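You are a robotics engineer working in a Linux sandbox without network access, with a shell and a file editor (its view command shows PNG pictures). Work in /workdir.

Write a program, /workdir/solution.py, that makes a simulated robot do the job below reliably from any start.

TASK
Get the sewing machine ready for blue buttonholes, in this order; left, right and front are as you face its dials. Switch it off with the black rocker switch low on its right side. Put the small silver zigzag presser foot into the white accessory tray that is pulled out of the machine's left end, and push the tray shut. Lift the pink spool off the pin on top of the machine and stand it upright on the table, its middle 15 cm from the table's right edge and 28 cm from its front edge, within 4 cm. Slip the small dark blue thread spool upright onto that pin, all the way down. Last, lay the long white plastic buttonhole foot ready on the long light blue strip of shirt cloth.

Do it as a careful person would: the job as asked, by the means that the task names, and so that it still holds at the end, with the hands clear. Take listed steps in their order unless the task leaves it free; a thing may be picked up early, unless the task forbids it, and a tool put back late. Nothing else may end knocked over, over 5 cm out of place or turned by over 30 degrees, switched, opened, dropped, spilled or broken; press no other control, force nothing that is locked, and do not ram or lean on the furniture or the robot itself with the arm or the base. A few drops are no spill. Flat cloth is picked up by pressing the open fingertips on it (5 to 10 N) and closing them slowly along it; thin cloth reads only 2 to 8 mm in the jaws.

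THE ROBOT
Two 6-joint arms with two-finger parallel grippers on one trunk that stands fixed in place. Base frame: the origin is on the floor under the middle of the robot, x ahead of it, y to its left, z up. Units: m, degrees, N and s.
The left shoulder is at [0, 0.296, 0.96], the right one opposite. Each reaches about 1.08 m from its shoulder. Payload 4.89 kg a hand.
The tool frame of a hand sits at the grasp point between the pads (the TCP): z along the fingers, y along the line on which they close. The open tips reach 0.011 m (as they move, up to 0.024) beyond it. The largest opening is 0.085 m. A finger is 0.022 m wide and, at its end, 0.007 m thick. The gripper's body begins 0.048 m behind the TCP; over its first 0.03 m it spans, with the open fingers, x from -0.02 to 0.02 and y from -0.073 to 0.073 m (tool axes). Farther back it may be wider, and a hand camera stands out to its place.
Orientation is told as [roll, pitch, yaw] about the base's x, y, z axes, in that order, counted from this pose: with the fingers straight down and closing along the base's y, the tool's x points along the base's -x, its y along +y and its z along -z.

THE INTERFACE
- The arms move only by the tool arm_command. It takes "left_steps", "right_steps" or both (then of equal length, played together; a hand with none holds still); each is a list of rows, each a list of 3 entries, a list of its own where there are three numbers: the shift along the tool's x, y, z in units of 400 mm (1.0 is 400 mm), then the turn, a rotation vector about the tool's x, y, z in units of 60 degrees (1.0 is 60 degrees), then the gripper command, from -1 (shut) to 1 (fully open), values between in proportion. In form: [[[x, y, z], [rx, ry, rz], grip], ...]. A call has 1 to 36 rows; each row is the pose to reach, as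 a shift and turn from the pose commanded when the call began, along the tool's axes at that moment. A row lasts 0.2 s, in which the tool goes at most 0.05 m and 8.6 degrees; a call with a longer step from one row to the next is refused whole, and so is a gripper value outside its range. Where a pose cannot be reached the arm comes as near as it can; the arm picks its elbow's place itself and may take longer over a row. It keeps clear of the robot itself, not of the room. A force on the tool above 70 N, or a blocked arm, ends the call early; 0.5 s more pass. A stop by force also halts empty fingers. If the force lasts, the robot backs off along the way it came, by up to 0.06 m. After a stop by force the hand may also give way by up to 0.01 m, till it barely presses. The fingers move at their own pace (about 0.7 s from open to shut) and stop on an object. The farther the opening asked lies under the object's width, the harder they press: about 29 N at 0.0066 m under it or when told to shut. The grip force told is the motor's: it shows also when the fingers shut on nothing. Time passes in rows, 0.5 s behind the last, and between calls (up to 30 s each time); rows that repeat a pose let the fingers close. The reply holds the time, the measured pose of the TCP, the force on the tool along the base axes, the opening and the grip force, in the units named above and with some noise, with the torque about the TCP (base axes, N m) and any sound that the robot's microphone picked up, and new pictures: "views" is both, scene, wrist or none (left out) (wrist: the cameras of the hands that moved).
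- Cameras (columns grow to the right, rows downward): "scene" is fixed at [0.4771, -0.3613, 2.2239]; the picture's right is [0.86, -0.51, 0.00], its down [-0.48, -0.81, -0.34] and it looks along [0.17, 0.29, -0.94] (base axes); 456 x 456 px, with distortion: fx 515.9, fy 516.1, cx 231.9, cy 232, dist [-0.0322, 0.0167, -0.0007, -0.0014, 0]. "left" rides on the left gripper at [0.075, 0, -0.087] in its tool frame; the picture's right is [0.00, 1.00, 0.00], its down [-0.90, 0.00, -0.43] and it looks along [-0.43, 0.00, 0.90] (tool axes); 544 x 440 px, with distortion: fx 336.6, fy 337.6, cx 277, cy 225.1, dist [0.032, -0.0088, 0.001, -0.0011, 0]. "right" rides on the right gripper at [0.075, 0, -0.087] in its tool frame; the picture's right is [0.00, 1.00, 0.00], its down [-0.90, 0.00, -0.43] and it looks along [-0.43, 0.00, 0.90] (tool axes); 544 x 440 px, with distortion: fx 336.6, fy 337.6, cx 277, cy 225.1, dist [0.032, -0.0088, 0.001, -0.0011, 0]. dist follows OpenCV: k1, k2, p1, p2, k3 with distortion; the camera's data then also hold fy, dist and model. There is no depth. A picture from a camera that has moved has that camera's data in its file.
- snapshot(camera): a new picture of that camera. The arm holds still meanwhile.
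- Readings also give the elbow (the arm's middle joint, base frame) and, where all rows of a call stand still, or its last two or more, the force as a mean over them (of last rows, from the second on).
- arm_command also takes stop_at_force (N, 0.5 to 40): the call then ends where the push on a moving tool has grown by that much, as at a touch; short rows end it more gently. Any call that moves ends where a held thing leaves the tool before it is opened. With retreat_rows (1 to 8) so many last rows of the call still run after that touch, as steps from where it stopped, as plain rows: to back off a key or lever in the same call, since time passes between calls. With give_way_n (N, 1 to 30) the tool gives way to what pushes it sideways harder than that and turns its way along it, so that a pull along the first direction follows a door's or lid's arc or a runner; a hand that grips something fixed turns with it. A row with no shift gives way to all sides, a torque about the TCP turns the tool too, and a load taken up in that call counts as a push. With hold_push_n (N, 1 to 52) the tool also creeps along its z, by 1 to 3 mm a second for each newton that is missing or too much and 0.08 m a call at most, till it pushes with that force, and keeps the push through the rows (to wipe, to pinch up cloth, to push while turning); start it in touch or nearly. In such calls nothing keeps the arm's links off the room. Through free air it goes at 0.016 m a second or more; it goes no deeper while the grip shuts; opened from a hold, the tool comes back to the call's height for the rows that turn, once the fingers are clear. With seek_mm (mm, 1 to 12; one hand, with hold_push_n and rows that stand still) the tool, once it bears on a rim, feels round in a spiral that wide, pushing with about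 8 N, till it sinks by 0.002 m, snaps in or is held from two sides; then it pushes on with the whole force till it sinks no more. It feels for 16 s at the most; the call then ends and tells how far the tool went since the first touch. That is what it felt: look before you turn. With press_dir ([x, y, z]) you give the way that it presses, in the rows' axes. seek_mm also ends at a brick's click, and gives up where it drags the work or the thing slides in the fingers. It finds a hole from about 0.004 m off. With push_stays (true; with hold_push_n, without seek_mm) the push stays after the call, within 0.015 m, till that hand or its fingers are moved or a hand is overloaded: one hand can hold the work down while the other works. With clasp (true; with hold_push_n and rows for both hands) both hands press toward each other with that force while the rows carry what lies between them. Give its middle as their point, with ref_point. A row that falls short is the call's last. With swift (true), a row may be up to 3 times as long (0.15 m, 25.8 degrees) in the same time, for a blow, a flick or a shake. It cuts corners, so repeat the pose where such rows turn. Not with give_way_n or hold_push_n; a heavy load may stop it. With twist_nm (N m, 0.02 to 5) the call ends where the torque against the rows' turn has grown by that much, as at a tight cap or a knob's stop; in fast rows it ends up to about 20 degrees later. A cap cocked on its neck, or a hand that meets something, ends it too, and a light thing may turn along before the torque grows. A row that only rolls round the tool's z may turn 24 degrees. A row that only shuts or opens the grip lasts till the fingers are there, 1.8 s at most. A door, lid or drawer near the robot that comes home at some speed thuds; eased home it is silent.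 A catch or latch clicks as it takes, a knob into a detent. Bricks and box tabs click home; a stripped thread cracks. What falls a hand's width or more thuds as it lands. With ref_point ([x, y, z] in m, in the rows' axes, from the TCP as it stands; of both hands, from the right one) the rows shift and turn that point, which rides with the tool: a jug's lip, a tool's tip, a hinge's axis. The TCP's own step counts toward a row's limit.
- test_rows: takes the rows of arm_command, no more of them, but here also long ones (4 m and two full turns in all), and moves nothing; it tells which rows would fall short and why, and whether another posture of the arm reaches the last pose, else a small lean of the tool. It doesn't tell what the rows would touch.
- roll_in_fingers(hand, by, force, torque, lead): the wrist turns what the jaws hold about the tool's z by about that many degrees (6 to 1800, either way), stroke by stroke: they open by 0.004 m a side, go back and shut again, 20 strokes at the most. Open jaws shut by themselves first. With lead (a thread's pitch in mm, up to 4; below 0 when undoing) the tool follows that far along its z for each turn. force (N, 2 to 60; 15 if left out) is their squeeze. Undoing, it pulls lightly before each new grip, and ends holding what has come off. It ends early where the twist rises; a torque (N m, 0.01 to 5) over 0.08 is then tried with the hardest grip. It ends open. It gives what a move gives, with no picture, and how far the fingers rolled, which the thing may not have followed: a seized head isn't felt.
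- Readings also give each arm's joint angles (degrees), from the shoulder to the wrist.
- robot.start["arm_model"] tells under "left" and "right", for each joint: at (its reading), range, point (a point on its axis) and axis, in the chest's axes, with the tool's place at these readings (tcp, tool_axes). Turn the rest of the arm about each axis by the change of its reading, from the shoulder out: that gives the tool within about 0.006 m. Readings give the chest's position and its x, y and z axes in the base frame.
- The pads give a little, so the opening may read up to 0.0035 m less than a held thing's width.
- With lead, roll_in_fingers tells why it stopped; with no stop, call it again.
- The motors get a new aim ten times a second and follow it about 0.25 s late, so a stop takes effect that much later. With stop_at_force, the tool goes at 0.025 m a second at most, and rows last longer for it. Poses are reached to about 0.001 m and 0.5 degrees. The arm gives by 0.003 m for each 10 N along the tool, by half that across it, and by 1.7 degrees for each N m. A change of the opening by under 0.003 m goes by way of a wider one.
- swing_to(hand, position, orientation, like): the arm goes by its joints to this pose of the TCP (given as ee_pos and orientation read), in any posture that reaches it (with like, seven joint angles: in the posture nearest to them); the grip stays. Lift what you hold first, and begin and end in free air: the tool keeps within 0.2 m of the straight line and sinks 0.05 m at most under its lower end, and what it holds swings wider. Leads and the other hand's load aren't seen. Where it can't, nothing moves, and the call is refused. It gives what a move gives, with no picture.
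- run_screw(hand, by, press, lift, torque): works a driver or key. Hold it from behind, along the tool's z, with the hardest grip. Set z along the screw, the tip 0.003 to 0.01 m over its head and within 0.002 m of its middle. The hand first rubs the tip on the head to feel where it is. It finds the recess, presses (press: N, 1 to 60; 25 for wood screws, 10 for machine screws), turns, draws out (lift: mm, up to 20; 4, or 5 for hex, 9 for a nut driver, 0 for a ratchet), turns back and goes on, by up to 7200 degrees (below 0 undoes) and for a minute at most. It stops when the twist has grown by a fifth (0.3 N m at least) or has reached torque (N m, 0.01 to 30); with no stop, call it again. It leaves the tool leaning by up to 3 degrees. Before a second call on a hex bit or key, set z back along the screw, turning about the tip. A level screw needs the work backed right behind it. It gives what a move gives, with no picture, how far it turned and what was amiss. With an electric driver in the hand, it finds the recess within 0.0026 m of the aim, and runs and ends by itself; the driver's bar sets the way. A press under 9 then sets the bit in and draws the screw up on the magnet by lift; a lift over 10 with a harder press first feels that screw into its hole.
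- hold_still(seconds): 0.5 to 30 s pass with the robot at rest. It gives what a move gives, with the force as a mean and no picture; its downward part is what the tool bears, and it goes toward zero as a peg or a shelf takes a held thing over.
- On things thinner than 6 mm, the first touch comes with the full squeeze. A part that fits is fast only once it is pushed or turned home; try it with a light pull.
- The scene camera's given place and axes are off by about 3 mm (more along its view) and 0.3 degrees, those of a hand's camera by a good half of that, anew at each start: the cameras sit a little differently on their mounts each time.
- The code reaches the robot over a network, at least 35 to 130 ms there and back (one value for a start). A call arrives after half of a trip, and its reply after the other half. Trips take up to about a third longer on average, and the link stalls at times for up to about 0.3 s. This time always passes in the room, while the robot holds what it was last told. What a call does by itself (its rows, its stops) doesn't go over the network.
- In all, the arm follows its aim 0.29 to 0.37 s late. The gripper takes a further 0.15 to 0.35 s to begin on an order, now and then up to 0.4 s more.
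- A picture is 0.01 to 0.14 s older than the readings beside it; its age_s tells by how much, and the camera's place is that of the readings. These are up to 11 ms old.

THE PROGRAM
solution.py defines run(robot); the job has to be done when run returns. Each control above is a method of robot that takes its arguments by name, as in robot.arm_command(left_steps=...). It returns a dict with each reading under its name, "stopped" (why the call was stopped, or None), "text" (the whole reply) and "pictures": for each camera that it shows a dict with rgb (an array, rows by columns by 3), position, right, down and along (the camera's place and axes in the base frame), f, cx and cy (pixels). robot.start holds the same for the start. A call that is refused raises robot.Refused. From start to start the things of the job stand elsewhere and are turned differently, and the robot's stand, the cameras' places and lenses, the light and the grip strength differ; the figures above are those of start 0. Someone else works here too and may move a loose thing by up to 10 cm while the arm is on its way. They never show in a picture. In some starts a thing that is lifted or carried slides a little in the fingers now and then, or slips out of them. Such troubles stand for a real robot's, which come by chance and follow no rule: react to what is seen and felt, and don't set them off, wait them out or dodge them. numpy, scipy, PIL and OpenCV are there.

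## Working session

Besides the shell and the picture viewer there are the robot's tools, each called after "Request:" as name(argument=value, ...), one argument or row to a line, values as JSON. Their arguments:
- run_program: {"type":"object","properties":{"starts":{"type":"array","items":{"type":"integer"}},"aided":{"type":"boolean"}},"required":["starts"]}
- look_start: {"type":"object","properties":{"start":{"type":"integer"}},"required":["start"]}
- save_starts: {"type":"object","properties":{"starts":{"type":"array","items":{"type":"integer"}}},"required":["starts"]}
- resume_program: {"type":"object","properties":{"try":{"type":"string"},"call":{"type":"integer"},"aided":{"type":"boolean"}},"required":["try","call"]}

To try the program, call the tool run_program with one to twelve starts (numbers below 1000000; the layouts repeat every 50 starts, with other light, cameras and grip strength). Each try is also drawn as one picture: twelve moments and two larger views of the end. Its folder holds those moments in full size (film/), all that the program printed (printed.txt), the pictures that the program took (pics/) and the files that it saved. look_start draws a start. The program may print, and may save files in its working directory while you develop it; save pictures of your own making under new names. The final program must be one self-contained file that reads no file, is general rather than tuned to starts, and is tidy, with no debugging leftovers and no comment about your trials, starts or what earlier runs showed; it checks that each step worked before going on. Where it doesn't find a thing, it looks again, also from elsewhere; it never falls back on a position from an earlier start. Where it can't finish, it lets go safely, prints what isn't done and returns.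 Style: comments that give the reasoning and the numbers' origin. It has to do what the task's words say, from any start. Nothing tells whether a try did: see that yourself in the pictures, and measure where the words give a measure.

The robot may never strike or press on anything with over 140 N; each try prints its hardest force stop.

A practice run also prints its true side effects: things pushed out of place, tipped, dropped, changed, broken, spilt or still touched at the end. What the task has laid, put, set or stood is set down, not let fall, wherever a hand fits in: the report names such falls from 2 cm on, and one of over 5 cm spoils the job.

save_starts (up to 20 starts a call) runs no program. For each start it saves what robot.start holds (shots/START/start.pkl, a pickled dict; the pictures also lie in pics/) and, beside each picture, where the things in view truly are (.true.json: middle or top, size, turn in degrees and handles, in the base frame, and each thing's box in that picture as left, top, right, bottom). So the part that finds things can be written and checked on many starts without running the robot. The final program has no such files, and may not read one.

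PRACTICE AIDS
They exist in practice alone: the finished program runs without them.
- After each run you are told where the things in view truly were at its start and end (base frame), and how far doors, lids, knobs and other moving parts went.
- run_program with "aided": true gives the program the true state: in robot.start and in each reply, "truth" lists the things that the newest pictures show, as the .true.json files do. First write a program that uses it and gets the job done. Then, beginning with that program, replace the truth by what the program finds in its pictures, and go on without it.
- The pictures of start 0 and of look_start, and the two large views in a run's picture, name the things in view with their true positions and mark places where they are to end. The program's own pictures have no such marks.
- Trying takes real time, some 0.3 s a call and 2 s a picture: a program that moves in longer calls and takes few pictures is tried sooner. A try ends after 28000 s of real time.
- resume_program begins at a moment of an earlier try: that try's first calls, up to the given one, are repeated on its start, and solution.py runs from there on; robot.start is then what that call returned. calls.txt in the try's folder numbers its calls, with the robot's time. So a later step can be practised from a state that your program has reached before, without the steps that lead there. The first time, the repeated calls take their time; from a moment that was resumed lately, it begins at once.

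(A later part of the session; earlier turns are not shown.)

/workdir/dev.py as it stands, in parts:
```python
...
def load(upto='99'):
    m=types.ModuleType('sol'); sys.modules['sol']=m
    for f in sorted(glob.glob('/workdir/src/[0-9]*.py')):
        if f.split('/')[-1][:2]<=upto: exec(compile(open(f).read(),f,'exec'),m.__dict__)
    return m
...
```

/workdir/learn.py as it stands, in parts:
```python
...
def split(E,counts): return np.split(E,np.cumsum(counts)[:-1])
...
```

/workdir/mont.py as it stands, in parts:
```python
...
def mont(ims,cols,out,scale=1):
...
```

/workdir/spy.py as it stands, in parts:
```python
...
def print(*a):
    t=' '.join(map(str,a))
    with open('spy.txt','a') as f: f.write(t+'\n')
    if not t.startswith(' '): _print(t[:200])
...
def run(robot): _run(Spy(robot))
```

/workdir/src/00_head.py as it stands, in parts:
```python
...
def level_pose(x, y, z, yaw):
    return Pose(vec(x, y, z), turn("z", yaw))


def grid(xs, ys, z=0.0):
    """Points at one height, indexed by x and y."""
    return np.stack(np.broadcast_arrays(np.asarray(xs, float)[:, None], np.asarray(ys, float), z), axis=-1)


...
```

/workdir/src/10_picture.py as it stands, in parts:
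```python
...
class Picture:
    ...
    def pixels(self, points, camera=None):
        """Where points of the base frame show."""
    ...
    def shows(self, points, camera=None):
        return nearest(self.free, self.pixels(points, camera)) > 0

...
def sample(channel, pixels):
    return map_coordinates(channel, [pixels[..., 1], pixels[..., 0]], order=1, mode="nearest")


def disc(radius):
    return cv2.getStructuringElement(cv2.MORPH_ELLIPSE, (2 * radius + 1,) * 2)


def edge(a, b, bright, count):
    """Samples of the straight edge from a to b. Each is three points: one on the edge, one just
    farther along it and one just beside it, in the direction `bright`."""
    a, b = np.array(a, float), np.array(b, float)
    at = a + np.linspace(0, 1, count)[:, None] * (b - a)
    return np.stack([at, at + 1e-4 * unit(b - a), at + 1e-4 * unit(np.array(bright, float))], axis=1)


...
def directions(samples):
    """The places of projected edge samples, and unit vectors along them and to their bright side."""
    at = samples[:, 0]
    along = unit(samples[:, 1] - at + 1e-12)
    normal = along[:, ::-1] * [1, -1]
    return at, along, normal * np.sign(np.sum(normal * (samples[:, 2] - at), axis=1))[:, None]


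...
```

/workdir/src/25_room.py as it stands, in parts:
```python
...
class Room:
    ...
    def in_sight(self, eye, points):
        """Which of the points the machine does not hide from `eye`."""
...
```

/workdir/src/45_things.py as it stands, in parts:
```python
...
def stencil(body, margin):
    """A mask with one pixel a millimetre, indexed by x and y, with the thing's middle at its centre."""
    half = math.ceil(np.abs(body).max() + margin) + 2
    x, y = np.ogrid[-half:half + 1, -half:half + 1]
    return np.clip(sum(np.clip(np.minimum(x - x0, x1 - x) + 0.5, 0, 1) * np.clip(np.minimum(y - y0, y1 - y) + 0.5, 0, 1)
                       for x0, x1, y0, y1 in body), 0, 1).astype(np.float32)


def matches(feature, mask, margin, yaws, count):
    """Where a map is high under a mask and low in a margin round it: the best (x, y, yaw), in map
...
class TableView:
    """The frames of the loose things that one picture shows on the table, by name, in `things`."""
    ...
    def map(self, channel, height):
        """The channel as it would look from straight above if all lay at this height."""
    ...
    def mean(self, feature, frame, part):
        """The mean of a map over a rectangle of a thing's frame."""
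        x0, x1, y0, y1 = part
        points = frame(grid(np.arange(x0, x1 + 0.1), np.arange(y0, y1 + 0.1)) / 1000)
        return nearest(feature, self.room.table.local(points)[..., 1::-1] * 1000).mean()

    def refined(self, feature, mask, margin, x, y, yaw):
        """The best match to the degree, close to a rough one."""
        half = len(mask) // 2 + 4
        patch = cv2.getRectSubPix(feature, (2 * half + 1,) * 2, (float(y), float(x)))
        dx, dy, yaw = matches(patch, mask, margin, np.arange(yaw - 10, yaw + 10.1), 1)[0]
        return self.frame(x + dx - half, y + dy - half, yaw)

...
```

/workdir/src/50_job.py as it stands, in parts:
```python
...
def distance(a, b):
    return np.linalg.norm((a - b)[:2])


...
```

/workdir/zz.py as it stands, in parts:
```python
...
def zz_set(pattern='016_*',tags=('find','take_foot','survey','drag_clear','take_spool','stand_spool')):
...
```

```bash
cd /workdir; sed -n 300,600p src/50_job.py; cat spy.py e4.py mk.sh sets.py zz.py
```

```text
        if bin_change(empty, self.left.picture(), tray) > 1e-4:
            self.on_table.discard(ZIGZAG)
        return ZIGZAG not in self.on_table

    def shut_tray(self):
        """Push the middle of the end cap, below its grip, with one corner of the shut fingers."""
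        hand, machine = self.use(self.left), self.room.machine
        corner, end = vec(-FINGER_HALF_WIDTH, -FINGER_THICKNESS, tip_length(0)), TRAY_SHUT_Y + self.room.tray_out

        def at(azimuth, y):
            return putting(corner, machine([-0.035, y, 0.81]), machine.R @ tool_axes(45, azimuth))

        azimuth = best((-80, -65, -50, -35), lambda a: min(0.01, hand.gap(
            [at(a, end + 0.025).raised(0.06), at(a, end + 0.025), at(a, TRAY_SHUT_Y)], 0, ("tray",))), 0)
        if azimuth is None:
            raise Trouble("the tray's end is out of reach")
        hand.open_to(0)
        hand.travel(at(azimuth, end + 0.025).raised(0.06))
        hand.line(at(azimuth, end + 0.025))
        hand.feel(at(azimuth, TRAY_SHUT_Y - 0.009), 15, 0.004)   # it slides at a few newtons
        self.room.tray_out = machine.local(hand.pose(corner))[1] - TRAY_SHUT_Y
        hand.line(at(azimuth, TRAY_SHUT_Y + self.room.tray_out + 0.05))
        self.look_at_tray()
        if self.room.tray_out > 0.003:
            raise Trouble("the tray has not gone all the way in")

    def lay_buttonhole_foot(self):
        foot, cloth = (self.seen.get(name) or self.find(self.use(self.left), name) for name in (BUTTONHOLE, CLOTH))
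        hand = self.use(max((self.left, self.right), key=lambda hand: (
            hand.gap([Pose(cloth.p + 0.02 * UP, FINGERS_DOWN)], ignore=("other arm",)) > 0,
            self.foot_grip(hand, BUTTONHOLE, foot) is not None, -distance(hand.arm.shoulder @ hand.arm.mirror, foot.p))))
        self.find(hand, CLOTH)
        self.take_foot(hand, BUTTONHOLE)
        hand.line(hand.aim.raised(0.018))
        cloth = self.seen[CLOTH]
        # With its guide the foot reaches from -72 to 54 mm, so its own middle goes 9 mm past the strip's.
        ends = [cloth @ level_pose(0, 0, 0.002, flip) @ level_pose(0.009, 0, 0, 0) @ hand.held.inverse() for flip in (0, 180)]
        ends = sorted((end for end in ends if hand.gap([end, end.raised(HOVER)], ignore=("other arm",)) > 0), key=hand.effort)
        if not ends:
            raise Trouble("the strip of cloth is out of reach")
        self.lay_foot(hand, hand.carry_low([end.raised(0.018) for end in ends]).raised(-0.018))
        cloth, foot = self.find(hand, CLOTH), self.find(hand, BUTTONHOLE)
        if np.any(np.abs(cloth.local(foot_balls(foot, BUTTONHOLE)[:, :3])[:, :2]) > CLOTH_SIZE / 2 - 0.008):
            raise Trouble("the buttonhole foot is not wholly on the strip")

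    # ----- the spools -----

    def pin_grip(self):
        """The hand for the spools, and its grip on a spool that sits on the pin."""
        seat = self.room.machine.raised(PIN_SEAT_Z)

        def score(option):
            hand, azimuth, tilt = option
            grip = spool_grip(seat, azimuth, tilt)
            gap = hand.gap([grip, grip.raised(0.07), before(grip)], WIDEST, ("pin", "other arm"))
            if gap < 0.002:
                return -1
            # Keep the elbow bent and the roll off its limit, so that there is room for corrections.
            angles = hand.arm.joints(grip.raised(0.07))
            return (1000 * min(gap, 0.01) + min(angles[2], 50) / 5 + min(175 - abs(angles[5]), 15) / 3
                    + 5 * (angles[4] < 90) + 4 * (hand is self.right) + (60 - tilt) / 2)

        option = best(list(itertools.product((self.right, self.left), range(-90, 91, 5), SPOOL_TILTS)), score, 0)
        if option is None:
            raise Trouble("the pin is out of reach")
        hand, azimuth, self.spool_tilt = option
        return self.use(hand), spool_grip(seat, azimuth, self.spool_tilt)

    def table_grips(self, hand, name, spool):
        """The free grips on a spool that stands on the table, each with a score."""
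        grips = []
        for azimuth in range(-130, 131, 10):
            grip = spool_grip(spool, azimuth, self.spool_tilt)
            gap = hand.gap([grip, grip.raised(0.05), before(grip)], SPOOL_OPENING, (name,))
            if gap > 0.003:   # a millimetre of room weighs as much as 20 degrees of joint travel
                grips.append((min(gap, 0.012) - 5e-5 * hand.effort(before(grip)), grip))
        return grips

    def grip_spool(self, hand, name, spool, grip):
        """Come down round the spool and shut the fingers, if it is still there then."""
        hand.open_to(SPOOL_OPENING)
        hand.line(grip.raised(0.045))
        touched = hand.feel(grip, TOUCH, 0.005)
        there = None if touched else seek_flange(hand.picture(), spool, 0.005)
        if there is None:
            raise Trouble(f"the {name} is not between the fingers")
        hand.settle(grip.shifted((there.p - spool.p) * [1, 1, 0]), 0.0012)
        hand.open_to(0)
        if abs(hand.opening - 0.028) > 0.005:
            raise Trouble(f"the fingers missed the {name}")
        hand.hold(name, grip.inverse() @ spool)
        self.room.things.pop(name, None)

    def take_spool(self, hand, name):
        """Lift a spool off the table."""
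        spool = None
        for _ in range(2 * TRIES):
            spool = spool or self.find(hand, name)
            grips = self.table_grips(hand, name, spool)
            if not grips:
                raise Trouble(f"there is no room to take the {name}")
            grip = max(grips, key=lambda option: option[0])[1]
            # It may have been moved meanwhile: go on only if it is seen again from right above it.
            hand.travel(before(grip))
            aimed, spool = spool, self.note(hand.picture()).get(name)
            if spool and distance(spool.p, aimed.p) < 0.006:
                break
        else:
            raise Trouble(f"the {name} is not where it was seen")
        self.grip_spool(hand, name, spool, grip.shifted(spool.p - aimed.p))
        hand.line(hand.aim.raised(HOVER))

    def measure_held(self, hand):
        """See how the spool sits in the fingers now."""
        for _ in range(2):
            spool = fit_held_spool(hand.picture(), hand.pose @ hand.held, hand.holding)
            if spool is not None:
                return hand.hold(hand.holding, hand.pose.inverse() @ spool)
            hand.line(hand.aim.raised(0.01).backed(0.01))   # another background
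        raise Trouble(f"the {hand.holding} is not to be made out in the fingers")

    def standing_place(self, hand, name, place):
        """Where a spool can be stood, at `place` or as near to it as there is room, and the grip for that."""
        def clearance(shift):
            balls = spool_balls(level_pose(*place + shift, 0))
            return min(0.045, self.room.gap(balls, NO_LOAD)) - 0.6 * np.linalg.norm(shift)

        # Of the 4 cm that the task allows, up to 2.4 serve to leave room round the other things.
        shifts = [np.zeros(3)] + [r * heading(a) for r in (0.008, 0.016, 0.024) for a in range(0, 360, 30)]
        options = []
        for rank, shift in enumerate(sorted(shifts, key=clearance, reverse=True)):
            if clearance(shift) < -0.012 or (options and rank > 8):
                break
            spool = level_pose(*place + shift, 0)
            options += [(score + 0.3 * clearance(shift), spool, grip) for score, grip in self.table_grips(hand, name, spool)]
        if not options:
            raise Trouble(f"there is no room to stand the {name}")
        return max(options, key=lambda option: option[0])[1:]

    def stand_spool(self, hand, place):
        name = hand.holding
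        spool, grip = self.standing_place(hand, name, place)
        hand.travel(grip.raised(HOVER))
        self.measure_held(hand)
        ends = (upright(hand, spool.p, share) for share in (1, 0.7, 0.4, 0))
        end = next((end for end in ends if hand.gap([end, before(end)], SPOOL_OPENING) > 0.002), grip)
        hand.line(end.raised(0.012))
        if not hand.feel(end.raised(-0.012), TOUCH):
            raise Trouble(f"the {name} did not meet the table")
        hand.let_go(SPOOL_OPENING)
        hand.line(before(hand.aim))
        hand.open_to(WIDEST)
        self.on_table.add(name)
        self.place(name, spool)
        return self.note(hand.picture()).get(name) or self.find(hand, name)

    def spool_on_pin(self, hand, grip):
        """The name and frame of the spool that shows on the pin, looking from above its grip."""
        hand.open_to(WIDEST)
        hand.travel(before(grip))
        for pose in (before(grip), before(grip).backed(0.03)):
            hand.line(pose)
            picture = hand.picture()
            spool = seek_flange(picture, self.room.machine.raised(PIN_SEAT_Z), 0.005)
            name = spool and spool_name(picture, spool)
            if name:
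                return name, spool
        return None, None

    def stand_pink_spool(self):
        hand, grip = self.pin_grip()
        name, spool = (None, None) if PINK in self.seen else self.spool_on_pin(hand, grip)
        if name == PINK:
            self.grip_spool(hand, PINK, spool, grip.shifted((spool.p - self.room.machine.p) * [1, 1, 0]))
            # Slowly and straight up, till it is 7 mm clear of the pin.
            if hand.feel(hand.aim.raised(PIN_TIP_Z - PIN_SEAT_Z + 0.007), 10, 0.005):
                raise Trouble("the pink spool sticks on the pin")
        else:
            self.on_table.add(PINK)
            self.take_spool(hand, PINK)
        spool = self.stand_spool(hand, self.room.table(PINK_PLACE))
        if distance(spool.p, self.room.table(PINK_PLACE)) > 0.032:
            raise Trouble("the pink spool stands off its place")

    def mount_blue_spool(self):
        hand, grip = self.pin_grip()
        name, spool = (None, None) if BLUE in self.seen else self.spool_on_pin(hand, grip)
        if name is None:
            self.take_spool(hand, BLUE)
            hand.travel(grip.raised(PIN_TIP_Z - PIN_SEAT_Z + 0.009))
            self.slip_on(hand)
            name, spool = self.spool_on_pin(hand, grip)
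        if name != BLUE or spool.p[2] > PIN_SEAT_Z + 0.004:
            raise Trouble("the blue spool is not all the way down on the pin")
        self.on_table.remove(BLUE)

    def slip_on(self, hand):
        """The hole has only 1.4 mm of play round the pin, and the spool can shift in the fingers. So it
        is measured there before each try, and the last millimetres are found by touch."""
        length = PIN_TIP_Z - PIN_SEAT_Z
        for _ in range(3):
            self.measure_held(hand)
            over = upright(hand, self.room.machine([0, 0, PIN_TIP_Z + 0.005]))
            if hand.gap([over, over.raised(-length)], ignore=("pin",)) < -0.005:
                raise Trouble("the blue spool has turned too far in the fingers")
            hand.settle(over, 0.001)
            if hand.feel(over.raised(-0.017), TOUCH, 0.001):
                hand.seek_down()
            if hand.pose(hand.held.p)[2] < PIN_TIP_Z - 0.007:
                break
            hand.line(over)
        else:
            raise Trouble("the blue spool does not find the pin")
        for force in (4, 8):   # rubbing on the pin may end the first push early
            above = hand.pose(hand.held.p)[2] - PIN_SEAT_Z
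            if above > 0.002:
                hand.feel(hand.aim.raised(-above - 0.007), force, 0.002)
        hand.let_go(SPOOL_OPENING)
        del self.seen[BLUE]
        hand.line(before(hand.aim))

    # ----- when a step fails -----

    def rise(self, hand):
        """Take a hand that is among things up into free air."""
        if hand.gap_at(hand.angles, cruising=True) < TRAVEL_GAP:
            if not hand.holding and hand.grip == -1 and hand.opening > 0.002:
                hand.open_to(hand.opening + 0.008)
            hand.line(best([hand.aim.raised(up).backed(back) for up, back in ((0.07, 0), (0.05, 0.04), (0, 0.07), (0.03, 0))],
                           lambda pose: hand.gap([pose], ignore=("pin",))))

    def put_down(self, hand):
        """Take the held thing back to its place on the table."""
        name = hand.holding
        if name in BODY:
            end = self.seen[name] @ hand.held.inverse()
            hand.travel(end.raised(HOVER))
            self.lay_foot(hand, end)
        else:
            self.stand_spool(hand, self.seen[name].p if name == BLUE else self.room.table(PINK_PLACE))

    def back_off(self):
        for hand in (self.left, self.right):
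            self.rise(hand)
            if hand.holding:
                self.put_down(hand)

    def attempt(self, step):
        for tries_left in reversed(range(TRIES)):
            try:
                return step()
            except Trouble as trouble:
                print(f"Trouble: {trouble}.")
                self.back_off()
                if not tries_left:
                    raise


def run(robot):
    job = Job(robot)
    steps = [(job.survey, "finding the machine and the table"),
             (job.switch_off, "switching the machine off"),
             (job.stow_zigzag_foot, "putting the zigzag foot into the tray"),
             (job.shut_tray, "shutting the tray"),
             (job.stand_pink_spool, "standing the pink spool on the table"),
             (job.mount_blue_spool, "slipping the blue spool onto the pin"),
             (job.lay_buttonhole_foot, "laying the buttonhole foot on the strip")]
    try:
        while steps:
            job.attempt(steps[0][0])
            steps.pop(0)
    except (Trouble, robot.Refused) as trouble:
        print(f"Stopped: {trouble}. Not done: {'; '.join(what for _, what in steps)}.")
    else:
        print("All steps are done.")
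    for hand in (job.left, job.right):
        try:
            hand.park()
        except (Trouble, robot.Refused) as trouble:
            print(f"The {hand.side} arm stays where it is: {trouble}.")
# ---- development only ----
import pickle,sys,time,traceback
LOG=[]
_print=print
def print(*a):
    t=' '.join(map(str,a))
    with open('spy.txt','a') as f: f.write(t+'\n')
    if not t.startswith(' '): _print(t[:200])
def _where():
    return '/'.join(f.name for f in traceback.extract_stack() if hasattr(Job,f.name) and f.name not in('attempt','__init__','note','use'))
class Spy:
    def __init__(s,robot):
        s.r=robot; s.start={**globals().get('START0',{}),**robot.start}; s.Refused=robot.Refused; s.T={}; s.take(robot.start); s.n=0; s.last={}; s.job=None
    def take(s,r):
        th=r.get('truth')
        if isinstance(th,dict): th=th['things']
        s.now=th
        for t in th or []:
            n=t['name']
            if n=='thread spool':
                s.T['spools']=[u for u in th if u['name']==n]; continue
            if n=='accessory tray' and 'top' in t: n='trayfloor'
            s.T[n]=t
    def arm_command(s,**k):
        r=s.r.arm_command(**k); s.n+=1; h='left' if 'left_steps' in k else 'right'
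        extra=[l for l in r['text'].split('\n') if not l.startswith(('left_','right_','time_s','chest'))]
        st=(r['stopped'] or ''); st='TOUCH' if 'as much as was asked' in st else st[:110]
        print(' ',s.n,r['time_s'],h[0],len(k[h+'_steps']),*[f'{a[:4]}={b}' for a,b in k.items() if 'steps' not in a and 'dir' not in a],r[h+'_ee_pos'],r[h+'_orientation'],'F',r[h+'_contact_force'],'w',r[h+'_opening'],st,*[l for l in extra if 'heard' in l or 'seek' in l or 'felt' in l or 'short' in l],_where().split('/')[-1])
        s.watch(r)
        s.last[h]={k:v for k,v in r.items() if k.startswith(h)}
        return r
    def watch(s,r):
        th=r.get('truth') or []
        if isinstance(th,dict): th=th['things']
        old=s.__dict__.setdefault('old',{})
        for n in ('zigzag presser foot','white buttonhole foot','shirt placket strip','thread spool'):
            now=[(t['centre'],t.get('tilt')) for t in th if t['name']==n]
            for c,tl in now:
                far=min(np.linalg.norm(np.array(c)-r[h+'_ee_pos']) for h in('left','right') if h+'_ee_pos' in r)
                if n in old and old[n] and len(old[n])>=len(now) and min(np.linalg.norm(np.array(c)-o[0]) for o in old[n])>.004 and far>.05: print('   ! MOVED',n,old[n],'->',c,tl)
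            if len(now)>=len(old.get(n,[])): old[n]=now
    def test_rows(s,**k):
        r=s.r.test_rows(**k); s.n+=1
        if 'every row' not in r['text']: print(' ',s.n,'TEST',r['text'][:250])
        return r
    def snapshot(s,camera):
        r=s.r.snapshot(camera=camera); s.n+=1; s.take(r); j=s.job; tag=_where() or s.tag
        LOG.append(dict(n=s.n,camera=camera,tag=tag,truth=s.now,last=s.last.get(camera,{k:v for k,v in s.start.items() if k.startswith(camera)}),
             machine=j and j.room.machine and tuple(j.room.machine),table=j and j.room.table and tuple(j.room.table),tray_out=j and j.room.tray_out,on_table=j and set(j.on_table)))
        pickle.dump(LOG,open('log.pkl','wb'))
        print(' ',s.n,'snapshot',camera,tag)
        return r
    tag=''
def _r(v):
    if isinstance(v,Pose): return f'P{v.p.round(4).tolist()} yaw {v.yaw:.1f} lean {np.degrees(v.R[:2,2]).round(1).tolist()}'
    if isinstance(v,np.ndarray): return str(v.round(4).tolist())
    if isinstance(v,(tuple,list)): return '('+', '.join(_r(x) for x in v)+')'
    if isinstance(v,dict): return '{'+', '.join(f'{k}: {_r(x)}' for k,x in v.items())+'}'
    return str(v)
def _trace(name):
    f=globals()[name]
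    def g(*a,**k):
        t=time.process_time(); v=f(*a,**k); print('   =',name,_r(v),f'{time.process_time()-t:.1f}s'); return v
    globals()[name]=g
for _n in('find_mount_error','fit_machine','find_table','find_rocker','find_tray','bin_change','fit_held_spool'): _trace(_n)
NAMES={ZIGZAG:'zigzag presser foot',BUTTONHOLE:'white buttonhole foot',CLOTH:'shirt placket strip'}
ORACLE=set()
_note=Job.note
def note(self,picture):
    t0=time.process_time(); things=_note(self,picture); spy=self.left.robot; out=[]
    for name in self.on_table:
        ts=[t for t in spy.now or [] if t['name']==NAMES.get(name,'thread spool') and t['centre'][2]<.9]
        f=things.get(name)
        if name in ORACLE and ts and picture.shows(np.array(ts[0]['centre'])):
            things[name]=level_pose(*ts[0]['centre'][:2],TABLE_Z,ts[0]['yaw']-90); self.place(name,things[name])
        if f is None: out.append(f'{name[:4]} -'+('?' if ts else '')); continue
        if not ts: out.append(f'{name[:4]} {f.p[:2].round(4)} {f.yaw:.0f}'); continue
        t=min(ts,key=lambda t:distance(np.array(t['centre']),f.p))
        out.append(f"{name[:4]} {f.p[:2].round(3)} err {((f.p-t['centre'])[:2]*1000).round(1)}"+(f" {(f.yaw-t['yaw']+180)%180-90:.0f}" if name in BODY else ''))
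    print('   = note',' | '.join(sorted(out)),f'{time.process_time()-t0:.1f}s')
    return things
Job.note=note
_init=Job.__init__
def init(self,robot): _init(self,robot); robot.job=self
Job.__init__=init
_run=run
def run(robot): _run(Spy(robot))
ORACLE={ZIGZAG}
# usage: mk.sh exp.py [start]  -> solution.py for practice
cat src/[0-9]*.py > solution.py
python3 - "$2" >> solution.py <<'P'
import pickle,sys
if sys.argv[1]:
    s=pickle.load(open(f'/workdir/shots/{sys.argv[1]}/start.pkl','rb'))
    print('\nSTART0=',repr({k:s[k] for k in('arm_model','chest position')}))
P
cat spy.py $1 >> solution.py
# picture sets with calibration and truth
import os,pickle,glob
from dev import *
import sys
from truth import *
from runlog import runlog
S=into(globals())
_c=pickle.load(open('calib.pkl','rb')) if os.path.exists('calib.pkl') else {}
def calib(path):
    if path not in _c:
        e=find_mount_error(Picture(data(path))); _c[path]=None if e is None else (e.p,e.R); pickle.dump(_c,open('calib.pkl','wb'))
    return None if _c[path] is None else Pose(*_c[path])
def pic(path,cal=None,opening=.085):
    p=Picture(data(path),calib(cal or path)); hide_fingers(p,opening); p.path=path; return p
def shot(s,h): return pic(f'shots/{s}/pics/000_{h}')
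def machine(s): return level_pose(*(np.array(truth(s%50)['table right end']['top'])-[-.185,.116,.76]),0)
def runpics(run,*tags):
    L=runlog('runs/'+run); first={}
    out=[]
    for l in L:
        first.setdefault(l['camera'],l['path'])
        if not tags or any(t in l['tag'] for t in tags):
            p=pic(l['path'],first[l['camera']],l['last'][l['camera']+'_opening']); p.log=l; out.append(p)
    return out
def room_of(s):
    r=Room(); r.machine=machine(s); r.table=r.machine.shifted(vec(-.515,-.074,0)); return r
# zigzag dataset: all table pictures with truth
from sets import *
def zz_set(pattern='016_*',tags=('find','take_foot','survey','drag_clear','take_spool','stand_spool')):
    for d in sorted(glob.glob('runs/'+pattern),key=lambda d:int(d.split('start')[1])):
        run=d[5:]
        for p in runpics(run):
            l=p.log
            if l['tag'].split('/')[-1] not in tags or not l['machine']: continue
            r=Room(); r.machine=Pose(*l['machine']); r.table=Pose(*l['table']) if l['table'] else r.machine.shifted(vec(-.515,-.074,0)); r.tray_out=l['tray_out']
            t=[t for t in l['truth'] or [] if t['name']=='zigzag presser foot' and t['centre'][2]<.775]
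            p.run=run; p.room=r; p.zig=t[0] if t else None
            yield p
if __name__=='__main__':
    from mont import mont
    ims=[]
    for p in zz_set():
        if p.zig and p.shows(np.array(p.zig['centre'])) and 'zigzag' in p.log['tag']:
            f=level_pose(*p.zig['centre'][:2],.763,p.zig['yaw']-90)
            g=f(grid(np.arange(-.024,.024,.00025),np.arange(-.03,.03,.00025)))
            im=cv2.remap(bgr(p),np.float32(p.pixels(g)),None,cv2.INTER_CUBIC); im=(255*(im/255.)**.7).astype(np.uint8)
            cv2.putText(im,f"{p.run[9:]} {p.log['tag'].split('/')[-1][:4]} {np.linalg.norm(p.camera.p-f.p):.2f}",(2,12),0,.45,(0,255,255),1,cv2.LINE_AA); ims.append(im)
    print(len(ims),p.zig); mont(ims,7,'v/a.png',1)
```

```bash
cd /workdir; python3 zz.py; ls runs | tail -40; cat runlog.py mont.py dev.py | head -80
```

```text
34 None
002_start1
005_start6
006_start6
007_start6
008_start6
009_start42
010_start0
010_start1
010_start42
011_start0
012_start0
013_start0
013_start13
013_start2
013_start20
013_start21
013_start3
013_start38
013_start4
013_start5
013_start6
013_start7
013_start9
014_start38
015_start38
016_start0
016_start13
016_start2
016_start20
016_start21
016_start3
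016_start38
016_start4
016_start5
016_start6
016_start7
016_start9
import pickle,glob,os
def runlog(d):
    L=pickle.load(open(d+'/log.pkl','rb'))
    fs=[f[:-4] for f in sorted(glob.glob(d+'/pics/*.png'),key=lambda f:int(os.path.basename(f).split('_')[0])) if not os.path.basename(f).startswith('000_')]
    for l,f in zip(L,fs): l['path']=f
    return [l for l in L if 'path' in l]
if __name__=='__main__':
    import sys,cv2
    from mont import mont
    L=runlog(sys.argv[1]); ims=[]
    for l in L:
        if any(k in l['tag'] for k in sys.argv[4:]) or len(sys.argv)<5:
            im=cv2.imread(l['path']+'.png'); cv2.putText(im,os.path.basename(l['path'])+' '+l['tag'],(4,16),0,.55,(0,255,255),1,cv2.LINE_AA); ims.append(im)
    mont(ims,int(sys.argv[2]),'v/a.png',float(sys.argv[3])); print(len(ims))
import sys,cv2,numpy as np
def mont(ims,cols,out,scale=1):
    h=max(i.shape[0] for i in ims); w=max(i.shape[1] for i in ims)
    rows=(len(ims)+cols-1)//cols
    M=np.zeros((rows*h,cols*w,3),np.uint8)
    for k,i in enumerate(ims):
        if i.ndim==2: i=cv2.cvtColor(i,cv2.COLOR_GRAY2BGR)
        M[k//cols*h:k//cols*h+i.shape[0],k%cols*w:k%cols*w+i.shape[1]]=i
    if scale!=1: M=cv2.resize(M,None,fx=scale,fy=scale,interpolation=cv2.INTER_CUBIC if scale>1 else cv2.INTER_AREA)
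    cv2.imwrite(out,M)
if __name__=='__main__':
    out,cols,scale=sys.argv[1],int(sys.argv[2]),float(sys.argv[3])
    mont([cv2.imread(f) for f in sys.argv[4:]],cols,out,scale)
import glob,json,cv2,numpy as np,types,sys
def load(upto='99'):
    m=types.ModuleType('sol'); sys.modules['sol']=m
    for f in sorted(glob.glob('/workdir/src/[0-9]*.py')):
        if f.split('/')[-1][:2]<=upto: exec(compile(open(f).read(),f,'exec'),m.__dict__)
    return m
def data(path):
    path=path.replace('.png','')
    d=json.load(open(path+'.json')); d['rgb']=cv2.imread(path+'.png')[...,::-1]; return d
def bgr(pic): return np.ascontiguousarray(pic.rgb[...,::-1].clip(0,255).astype(np.uint8))
def overlay(pic,uv,box=None,k=3,gamma=.7,col=(0,255,0)):
    im=(255*(bgr(pic)/255.)**gamma).astype(np.uint8)
    x0,y0,x1,y1=box or (0,0,im.shape[1],im.shape[0])
    x0=max(0,x0);y0=max(0,y0)
    o=cv2.resize(im[y0:y1,x0:x1],None,fx=k,fy=k,interpolation=cv2.INTER_CUBIC)
    for u,v in np.reshape(uv,(-1,2)): cv2.circle(o,(int((u-x0+.5)*k*8),int((v-y0+.5)*k*8)),8,col,-1,cv2.LINE_AA,3)
    return o
def into(g,upto='99'):
    m=load(upto); g.update({k:v for k,v in m.__dict__.items() if not k.startswith('__')}); return m
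```

View /workdir/v/a.png

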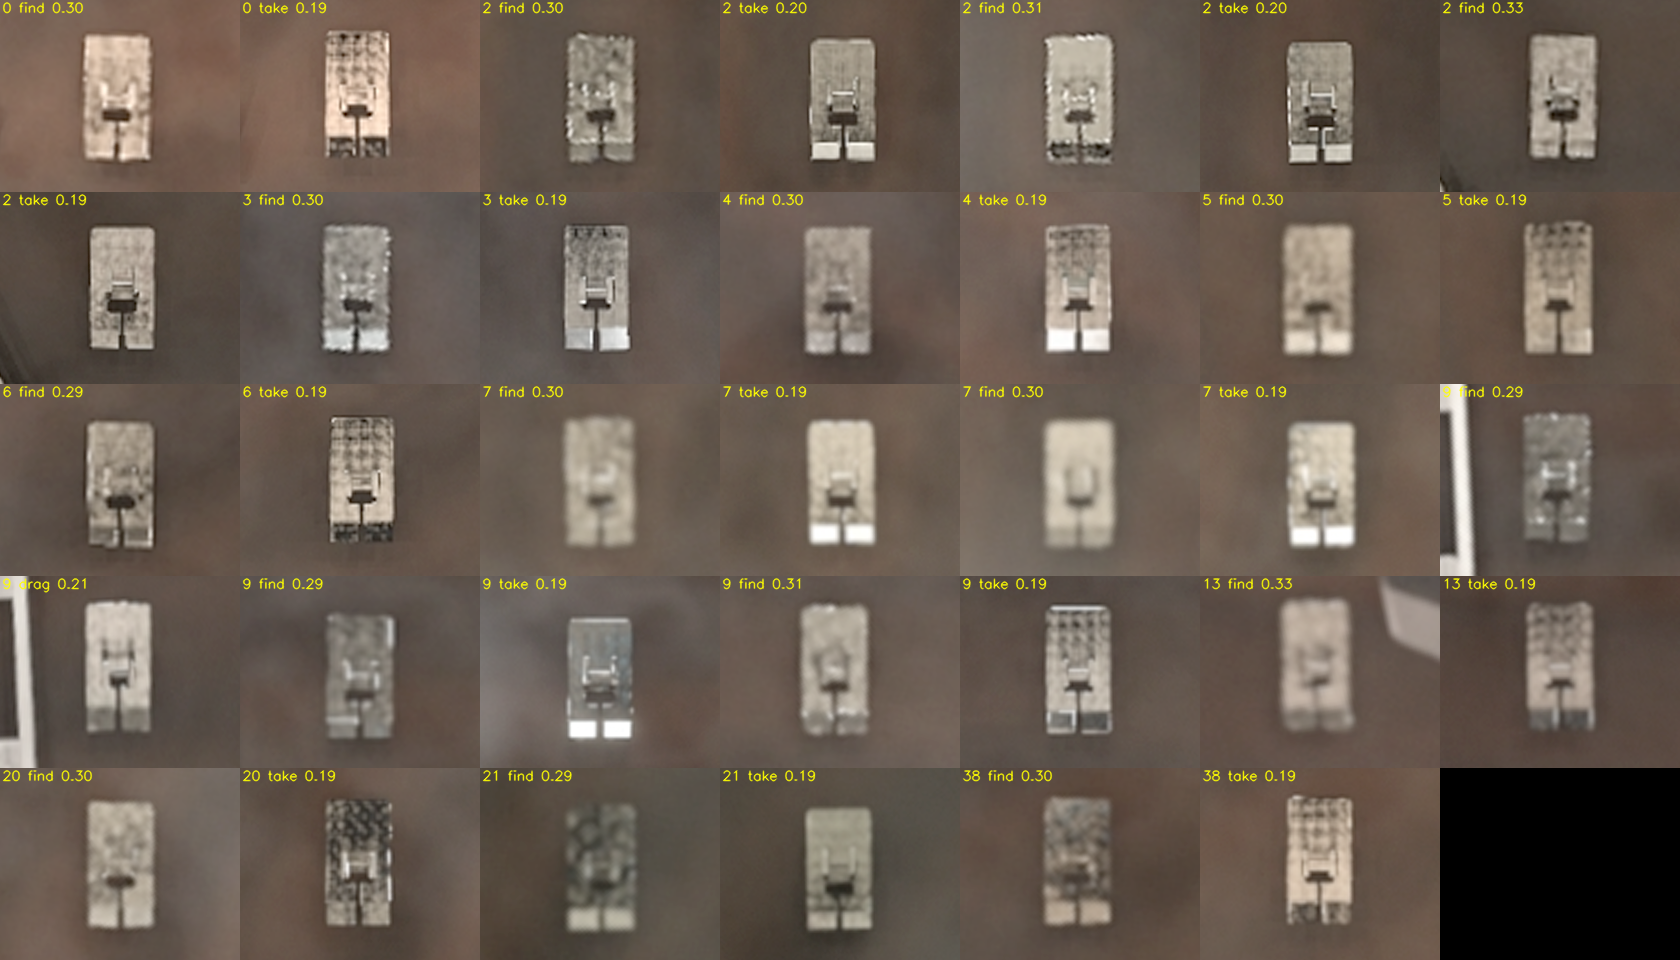

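```bash
cd /workdir; cat > zz2.py <<'E'
from zz import *
from mont import mont
ims=[]
P=[p for p in zz_set() if p.run[9:] in('9','20','21','38','7') and ('zigzag' in p.log['tag'] or 'survey' in p.log['tag'])]
print(len(P))
for p in P[:24]:
    try: v=TableView(p,p.room,set())
    except Trouble: continue
    s=cv2.GaussianBlur(np.log(p.grey+20),(0,0),1.0)
    g=np.hypot(cv2.Sobel(s,-1,1,0),cv2.Sobel(s,-1,0,1))/8
    m=v.map(g,.002)
    im=np.uint8(np.clip(m*4000,0,255))[::-1,::-1]
    im=cv2.cvtColor(im,cv2.COLOR_GRAY2BGR)[100:,150:]
    cv2.putText(im,f"{p.run[9:]} {p.log['tag'].split('/')[-1][:4]} {np.median(m[m>0]):.4f}",(2,22),0,.8,(0,255,255),1,cv2.LINE_AA)
    ims.append(im)
mont(ims[:20],5,'v/a.png',.7)
E
python3 zz2.py
```

```text
31
```

View /workdir/v/a.png

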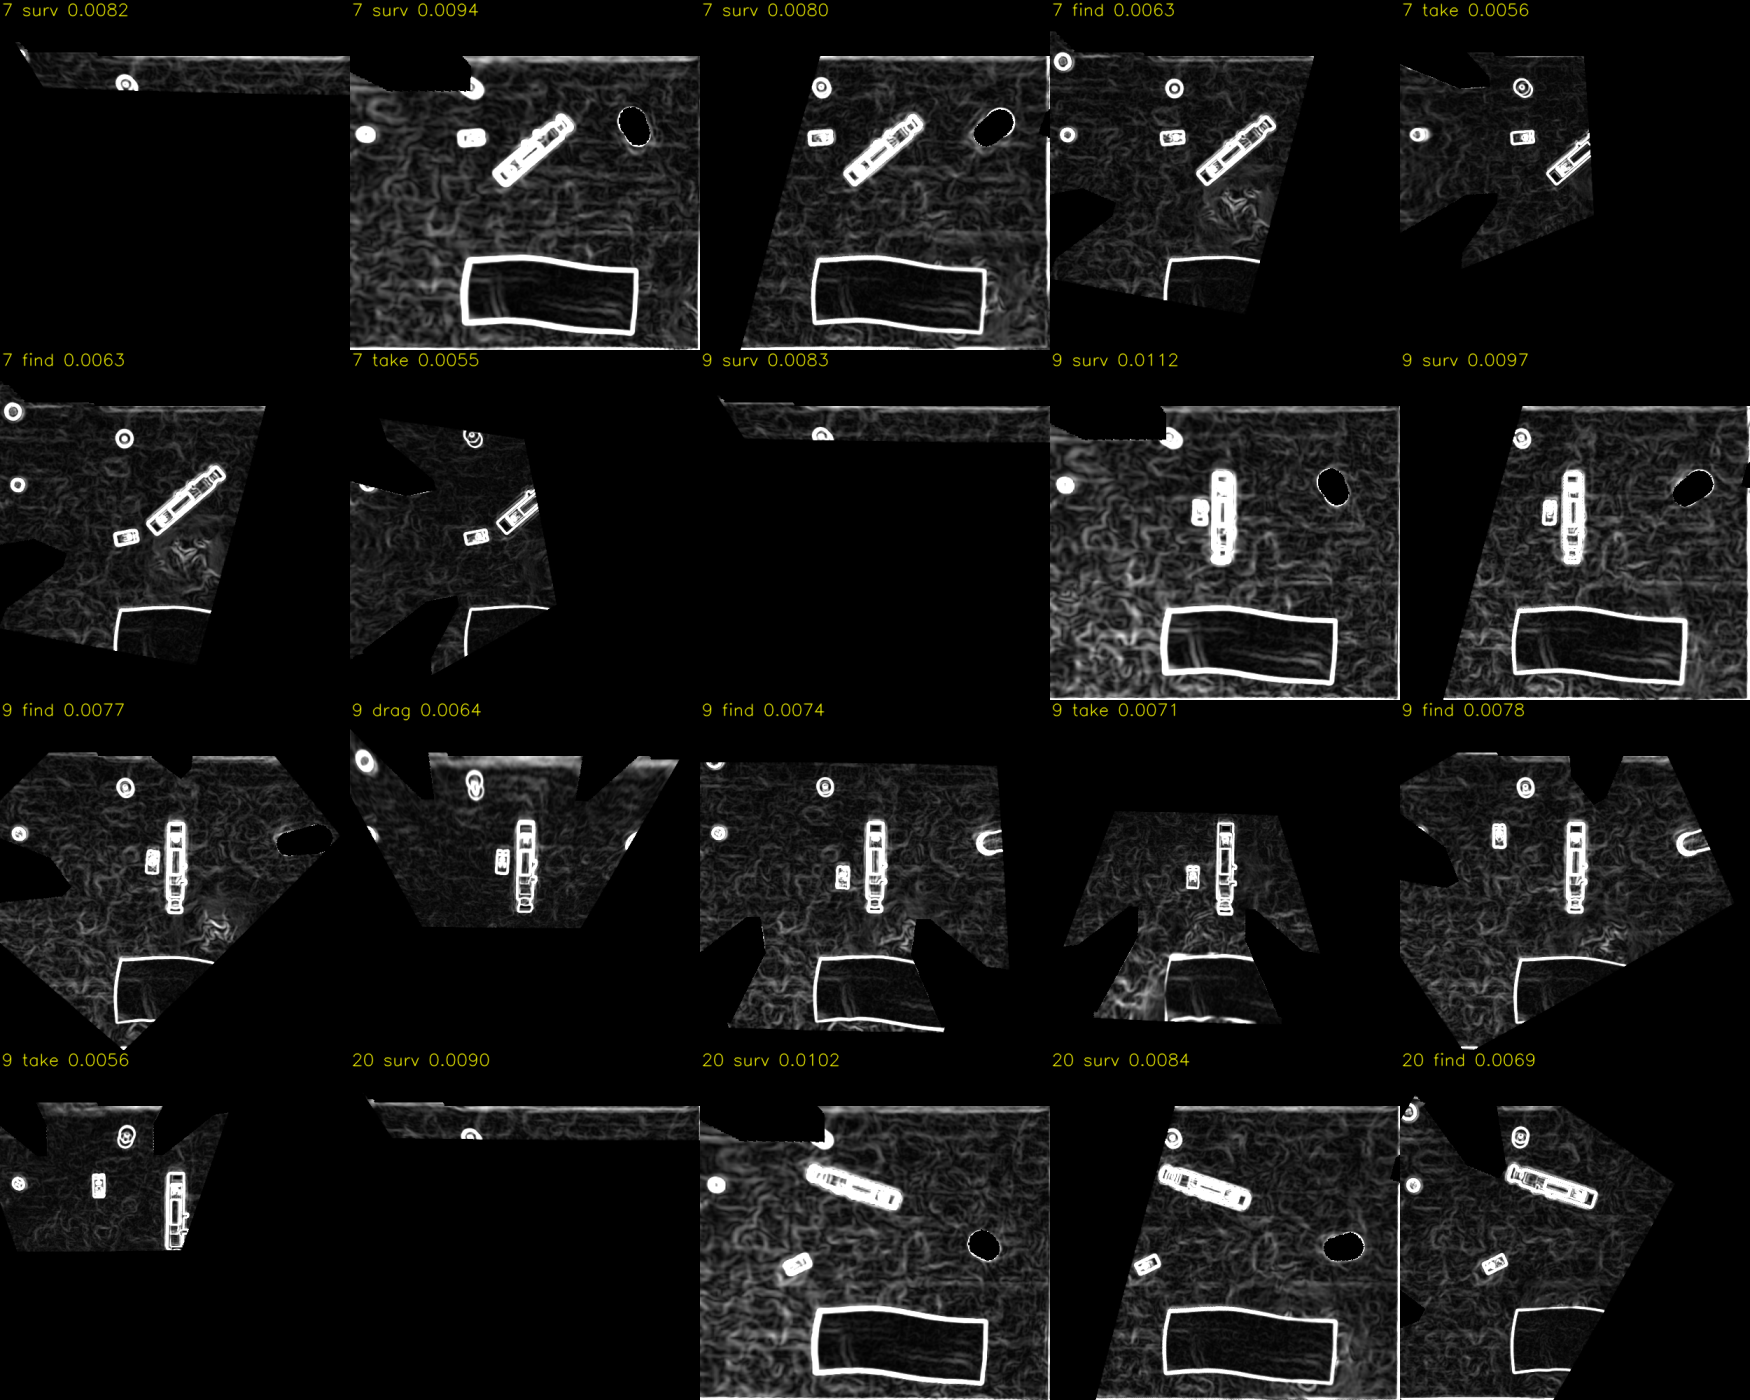

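```bash
cd /workdir; cat > zz3.py <<'E'
from zz import *
from mont import mont
import time
def sides(grow=0.):
    x,y=.0155+grow,.008+grow
    return [edge((-x+.001,s*y,.002),(x-.001,s*y,.002),(0,s,0),20) for s in(-1,1)]+[edge((s*x,-y+.001,.002),(s*x,y-.001,.002),(s,0,0),10) for s in(-1,1)]
def cands(v):
    p=v.picture
    s=cv2.GaussianBlur(np.log(p.grey+20),(0,0),1.0)
    gx,gy=cv2.Sobel(s,-1,1,0)/8,cv2.Sobel(s,-1,0,1)/8
    g=np.hypot(gx,gy)
    busy=cv2.morphologyEx(v.map(np.clip((g-.02)/.02,0,1),.002),cv2.MORPH_CLOSE,disc(4))
    mask=stencil([(-17,17,-9.5,9.5)],5)
    S=sides(); E=np.vstack(S); out=[]
    for found in matches(busy,mask,5,np.arange(0,180,10),8):
        f=v.refined(busy,mask,5,*found)
        ins=v.mean(busy,f,(-15,15,-7,7))
        if ins<.4: continue
        def sharp(f):
            at,al,no=directions(p.pixels(f(E)))
            G=np.stack([sample(gx,at),sample(gy,at)],1)
            return np.abs((G*no).sum(1)),np.abs((G*al).sum(1))
        def sc(f):
            a,b=sharp(f); return np.mean(np.sqrt(a)-np.sqrt(b))
        for st in(1,.5):
            f=max((f@level_pose(dx*st/1000,dy*st/1000,0,dw*st) for dx in(-2,-1,0,1,2) for dy in(-1,0,1) for dw in(-6,-3,0,3,6)),key=sc)
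        a,b=sharp(f); ok=(a>.02)&(a>2*b)
        beside=[v.mean(busy,f,part) for part in((-26,-21,-6,6),(21,26,-6,6),(-13,13,13,16),(-13,13,-16,-13))]
        shown=p.shows(f(grid(np.linspace(-.022,.022,12),np.linspace(-.011,.011,6)))).mean()
        out.append((f,dict(ins=ins,sc=sc(f),ok=ok.mean(),l=min(ok[:20].mean(),ok[20:40].mean()),e=min(ok[40:50].mean(),ok[50:].mean()),be=max(beside[:2]),bs=min(beside[2:]),sh=shown)))
    return out
R=[]
for pat in('016_*','013_*'):
  for p in zz_set(pat):
    try: v=TableView(p,p.room,set())
    except Trouble: continue
    c=cands(v); hit=False
    for f,d in c:
        true=p.zig is not None and distance(f.p,np.array(p.zig['centre']))<.006
        hit|=true
        d.update(true=true,run=p.run,path=p.path,far=np.linalg.norm(p.camera.p-f.p),tag=p.log['tag'])
        if true: d.update(err=(f.p-p.zig['centre'])[:2]*1000,ye=(f.yaw-p.zig['yaw']+180)%180-90)
        g=f(grid(np.arange(-.03,.03,.0005),np.arange(-.03,.03,.0005),.002))
        d['im']=(255*(cv2.remap(bgr(p),np.float32(p.pixels(g)),None,cv2.INTER_CUBIC)/255.)**.7).astype(np.uint8)
        R.append(d)
    if p.zig and not hit and p.shows(np.array(p.zig['centre'])) and p.room.in_sight(p.camera.p,np.array([p.zig['centre']]))[0]: print('MISS',p.path,p.log['tag'],np.linalg.norm(p.camera.p-p.zig['centre']).round(2))
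pickle.dump(R,open('/tmp/R.pkl','wb'))
E
time python3 zz3.py
cat > zz4.py <<'E'
import pickle,numpy as np,cv2
from mont import mont
R=pickle.load(open('/tmp/R.pkl','rb'))
T=[d for d in R if d['true']]; F=[d for d in R if not d['true']]
print(len(T),len(F))
for k in('ins','sc','ok','l','e','be','bs','sh'):
    print(k,np.percentile([d[k] for d in T],[0,2,10,50,90,98,100]).round(2),np.percentile([d[k] for d in F],[0,10,50,90,98,100]).round(2))
print('err',np.percentile([np.linalg.norm(d['err']) for d in T],[50,90,100]).round(1),np.percentile([abs(d['ye']) for d in T],[50,90,100]).round(1))
G=[d for d in F if d['be']<.4 and d['bs']<.4 and d['sh']>.99]
G.sort(key=lambda d:-d['ok']); T.sort(key=lambda d:d['ok'])
ims=[]
for d in G[:20]+T[:20]:
    im=cv2.resize(d['im'],(170,170))
    cv2.putText(im,f"{d['run'][9:]} {d['far']:.2f} ok{d['ok']:.2f}",(2,12),0,.45,(0,255,255),1,cv2.LINE_AA)
    cv2.putText(im,f"l{d['l']:.2f} e{d['e']:.1f} s{d['sh']:.2f}",(2,162),0,.45,(0,255,255),1,cv2.LINE_AA); ims.append(im)
mont(ims,10,'v/a.png',1)
E
python3 zz4.py
```

```text
Still running in the background as job /tmp/bash_jobs.1000/82b9b7570232 (pid 4866).
```

View /workdir/v/a.png

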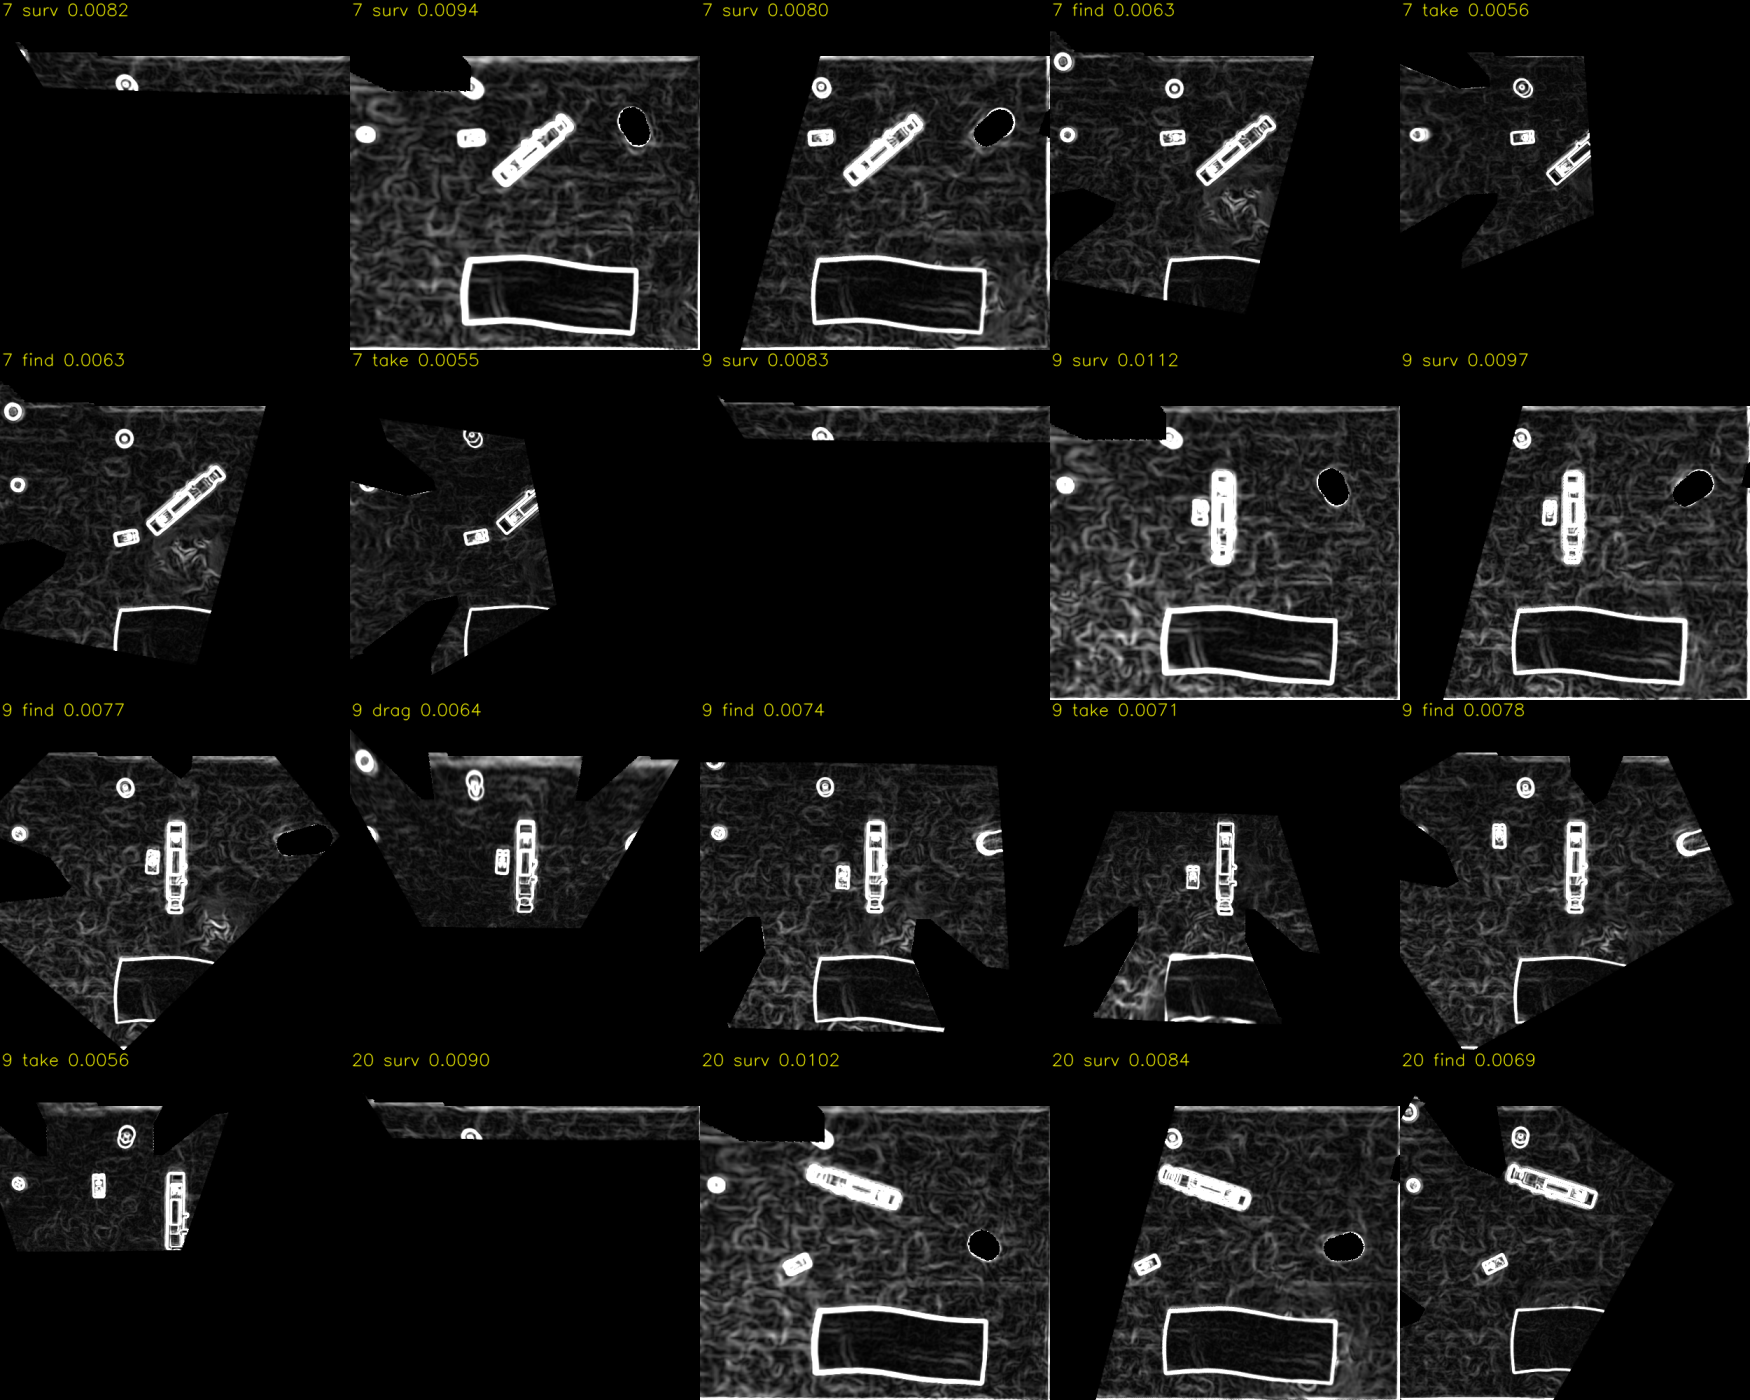

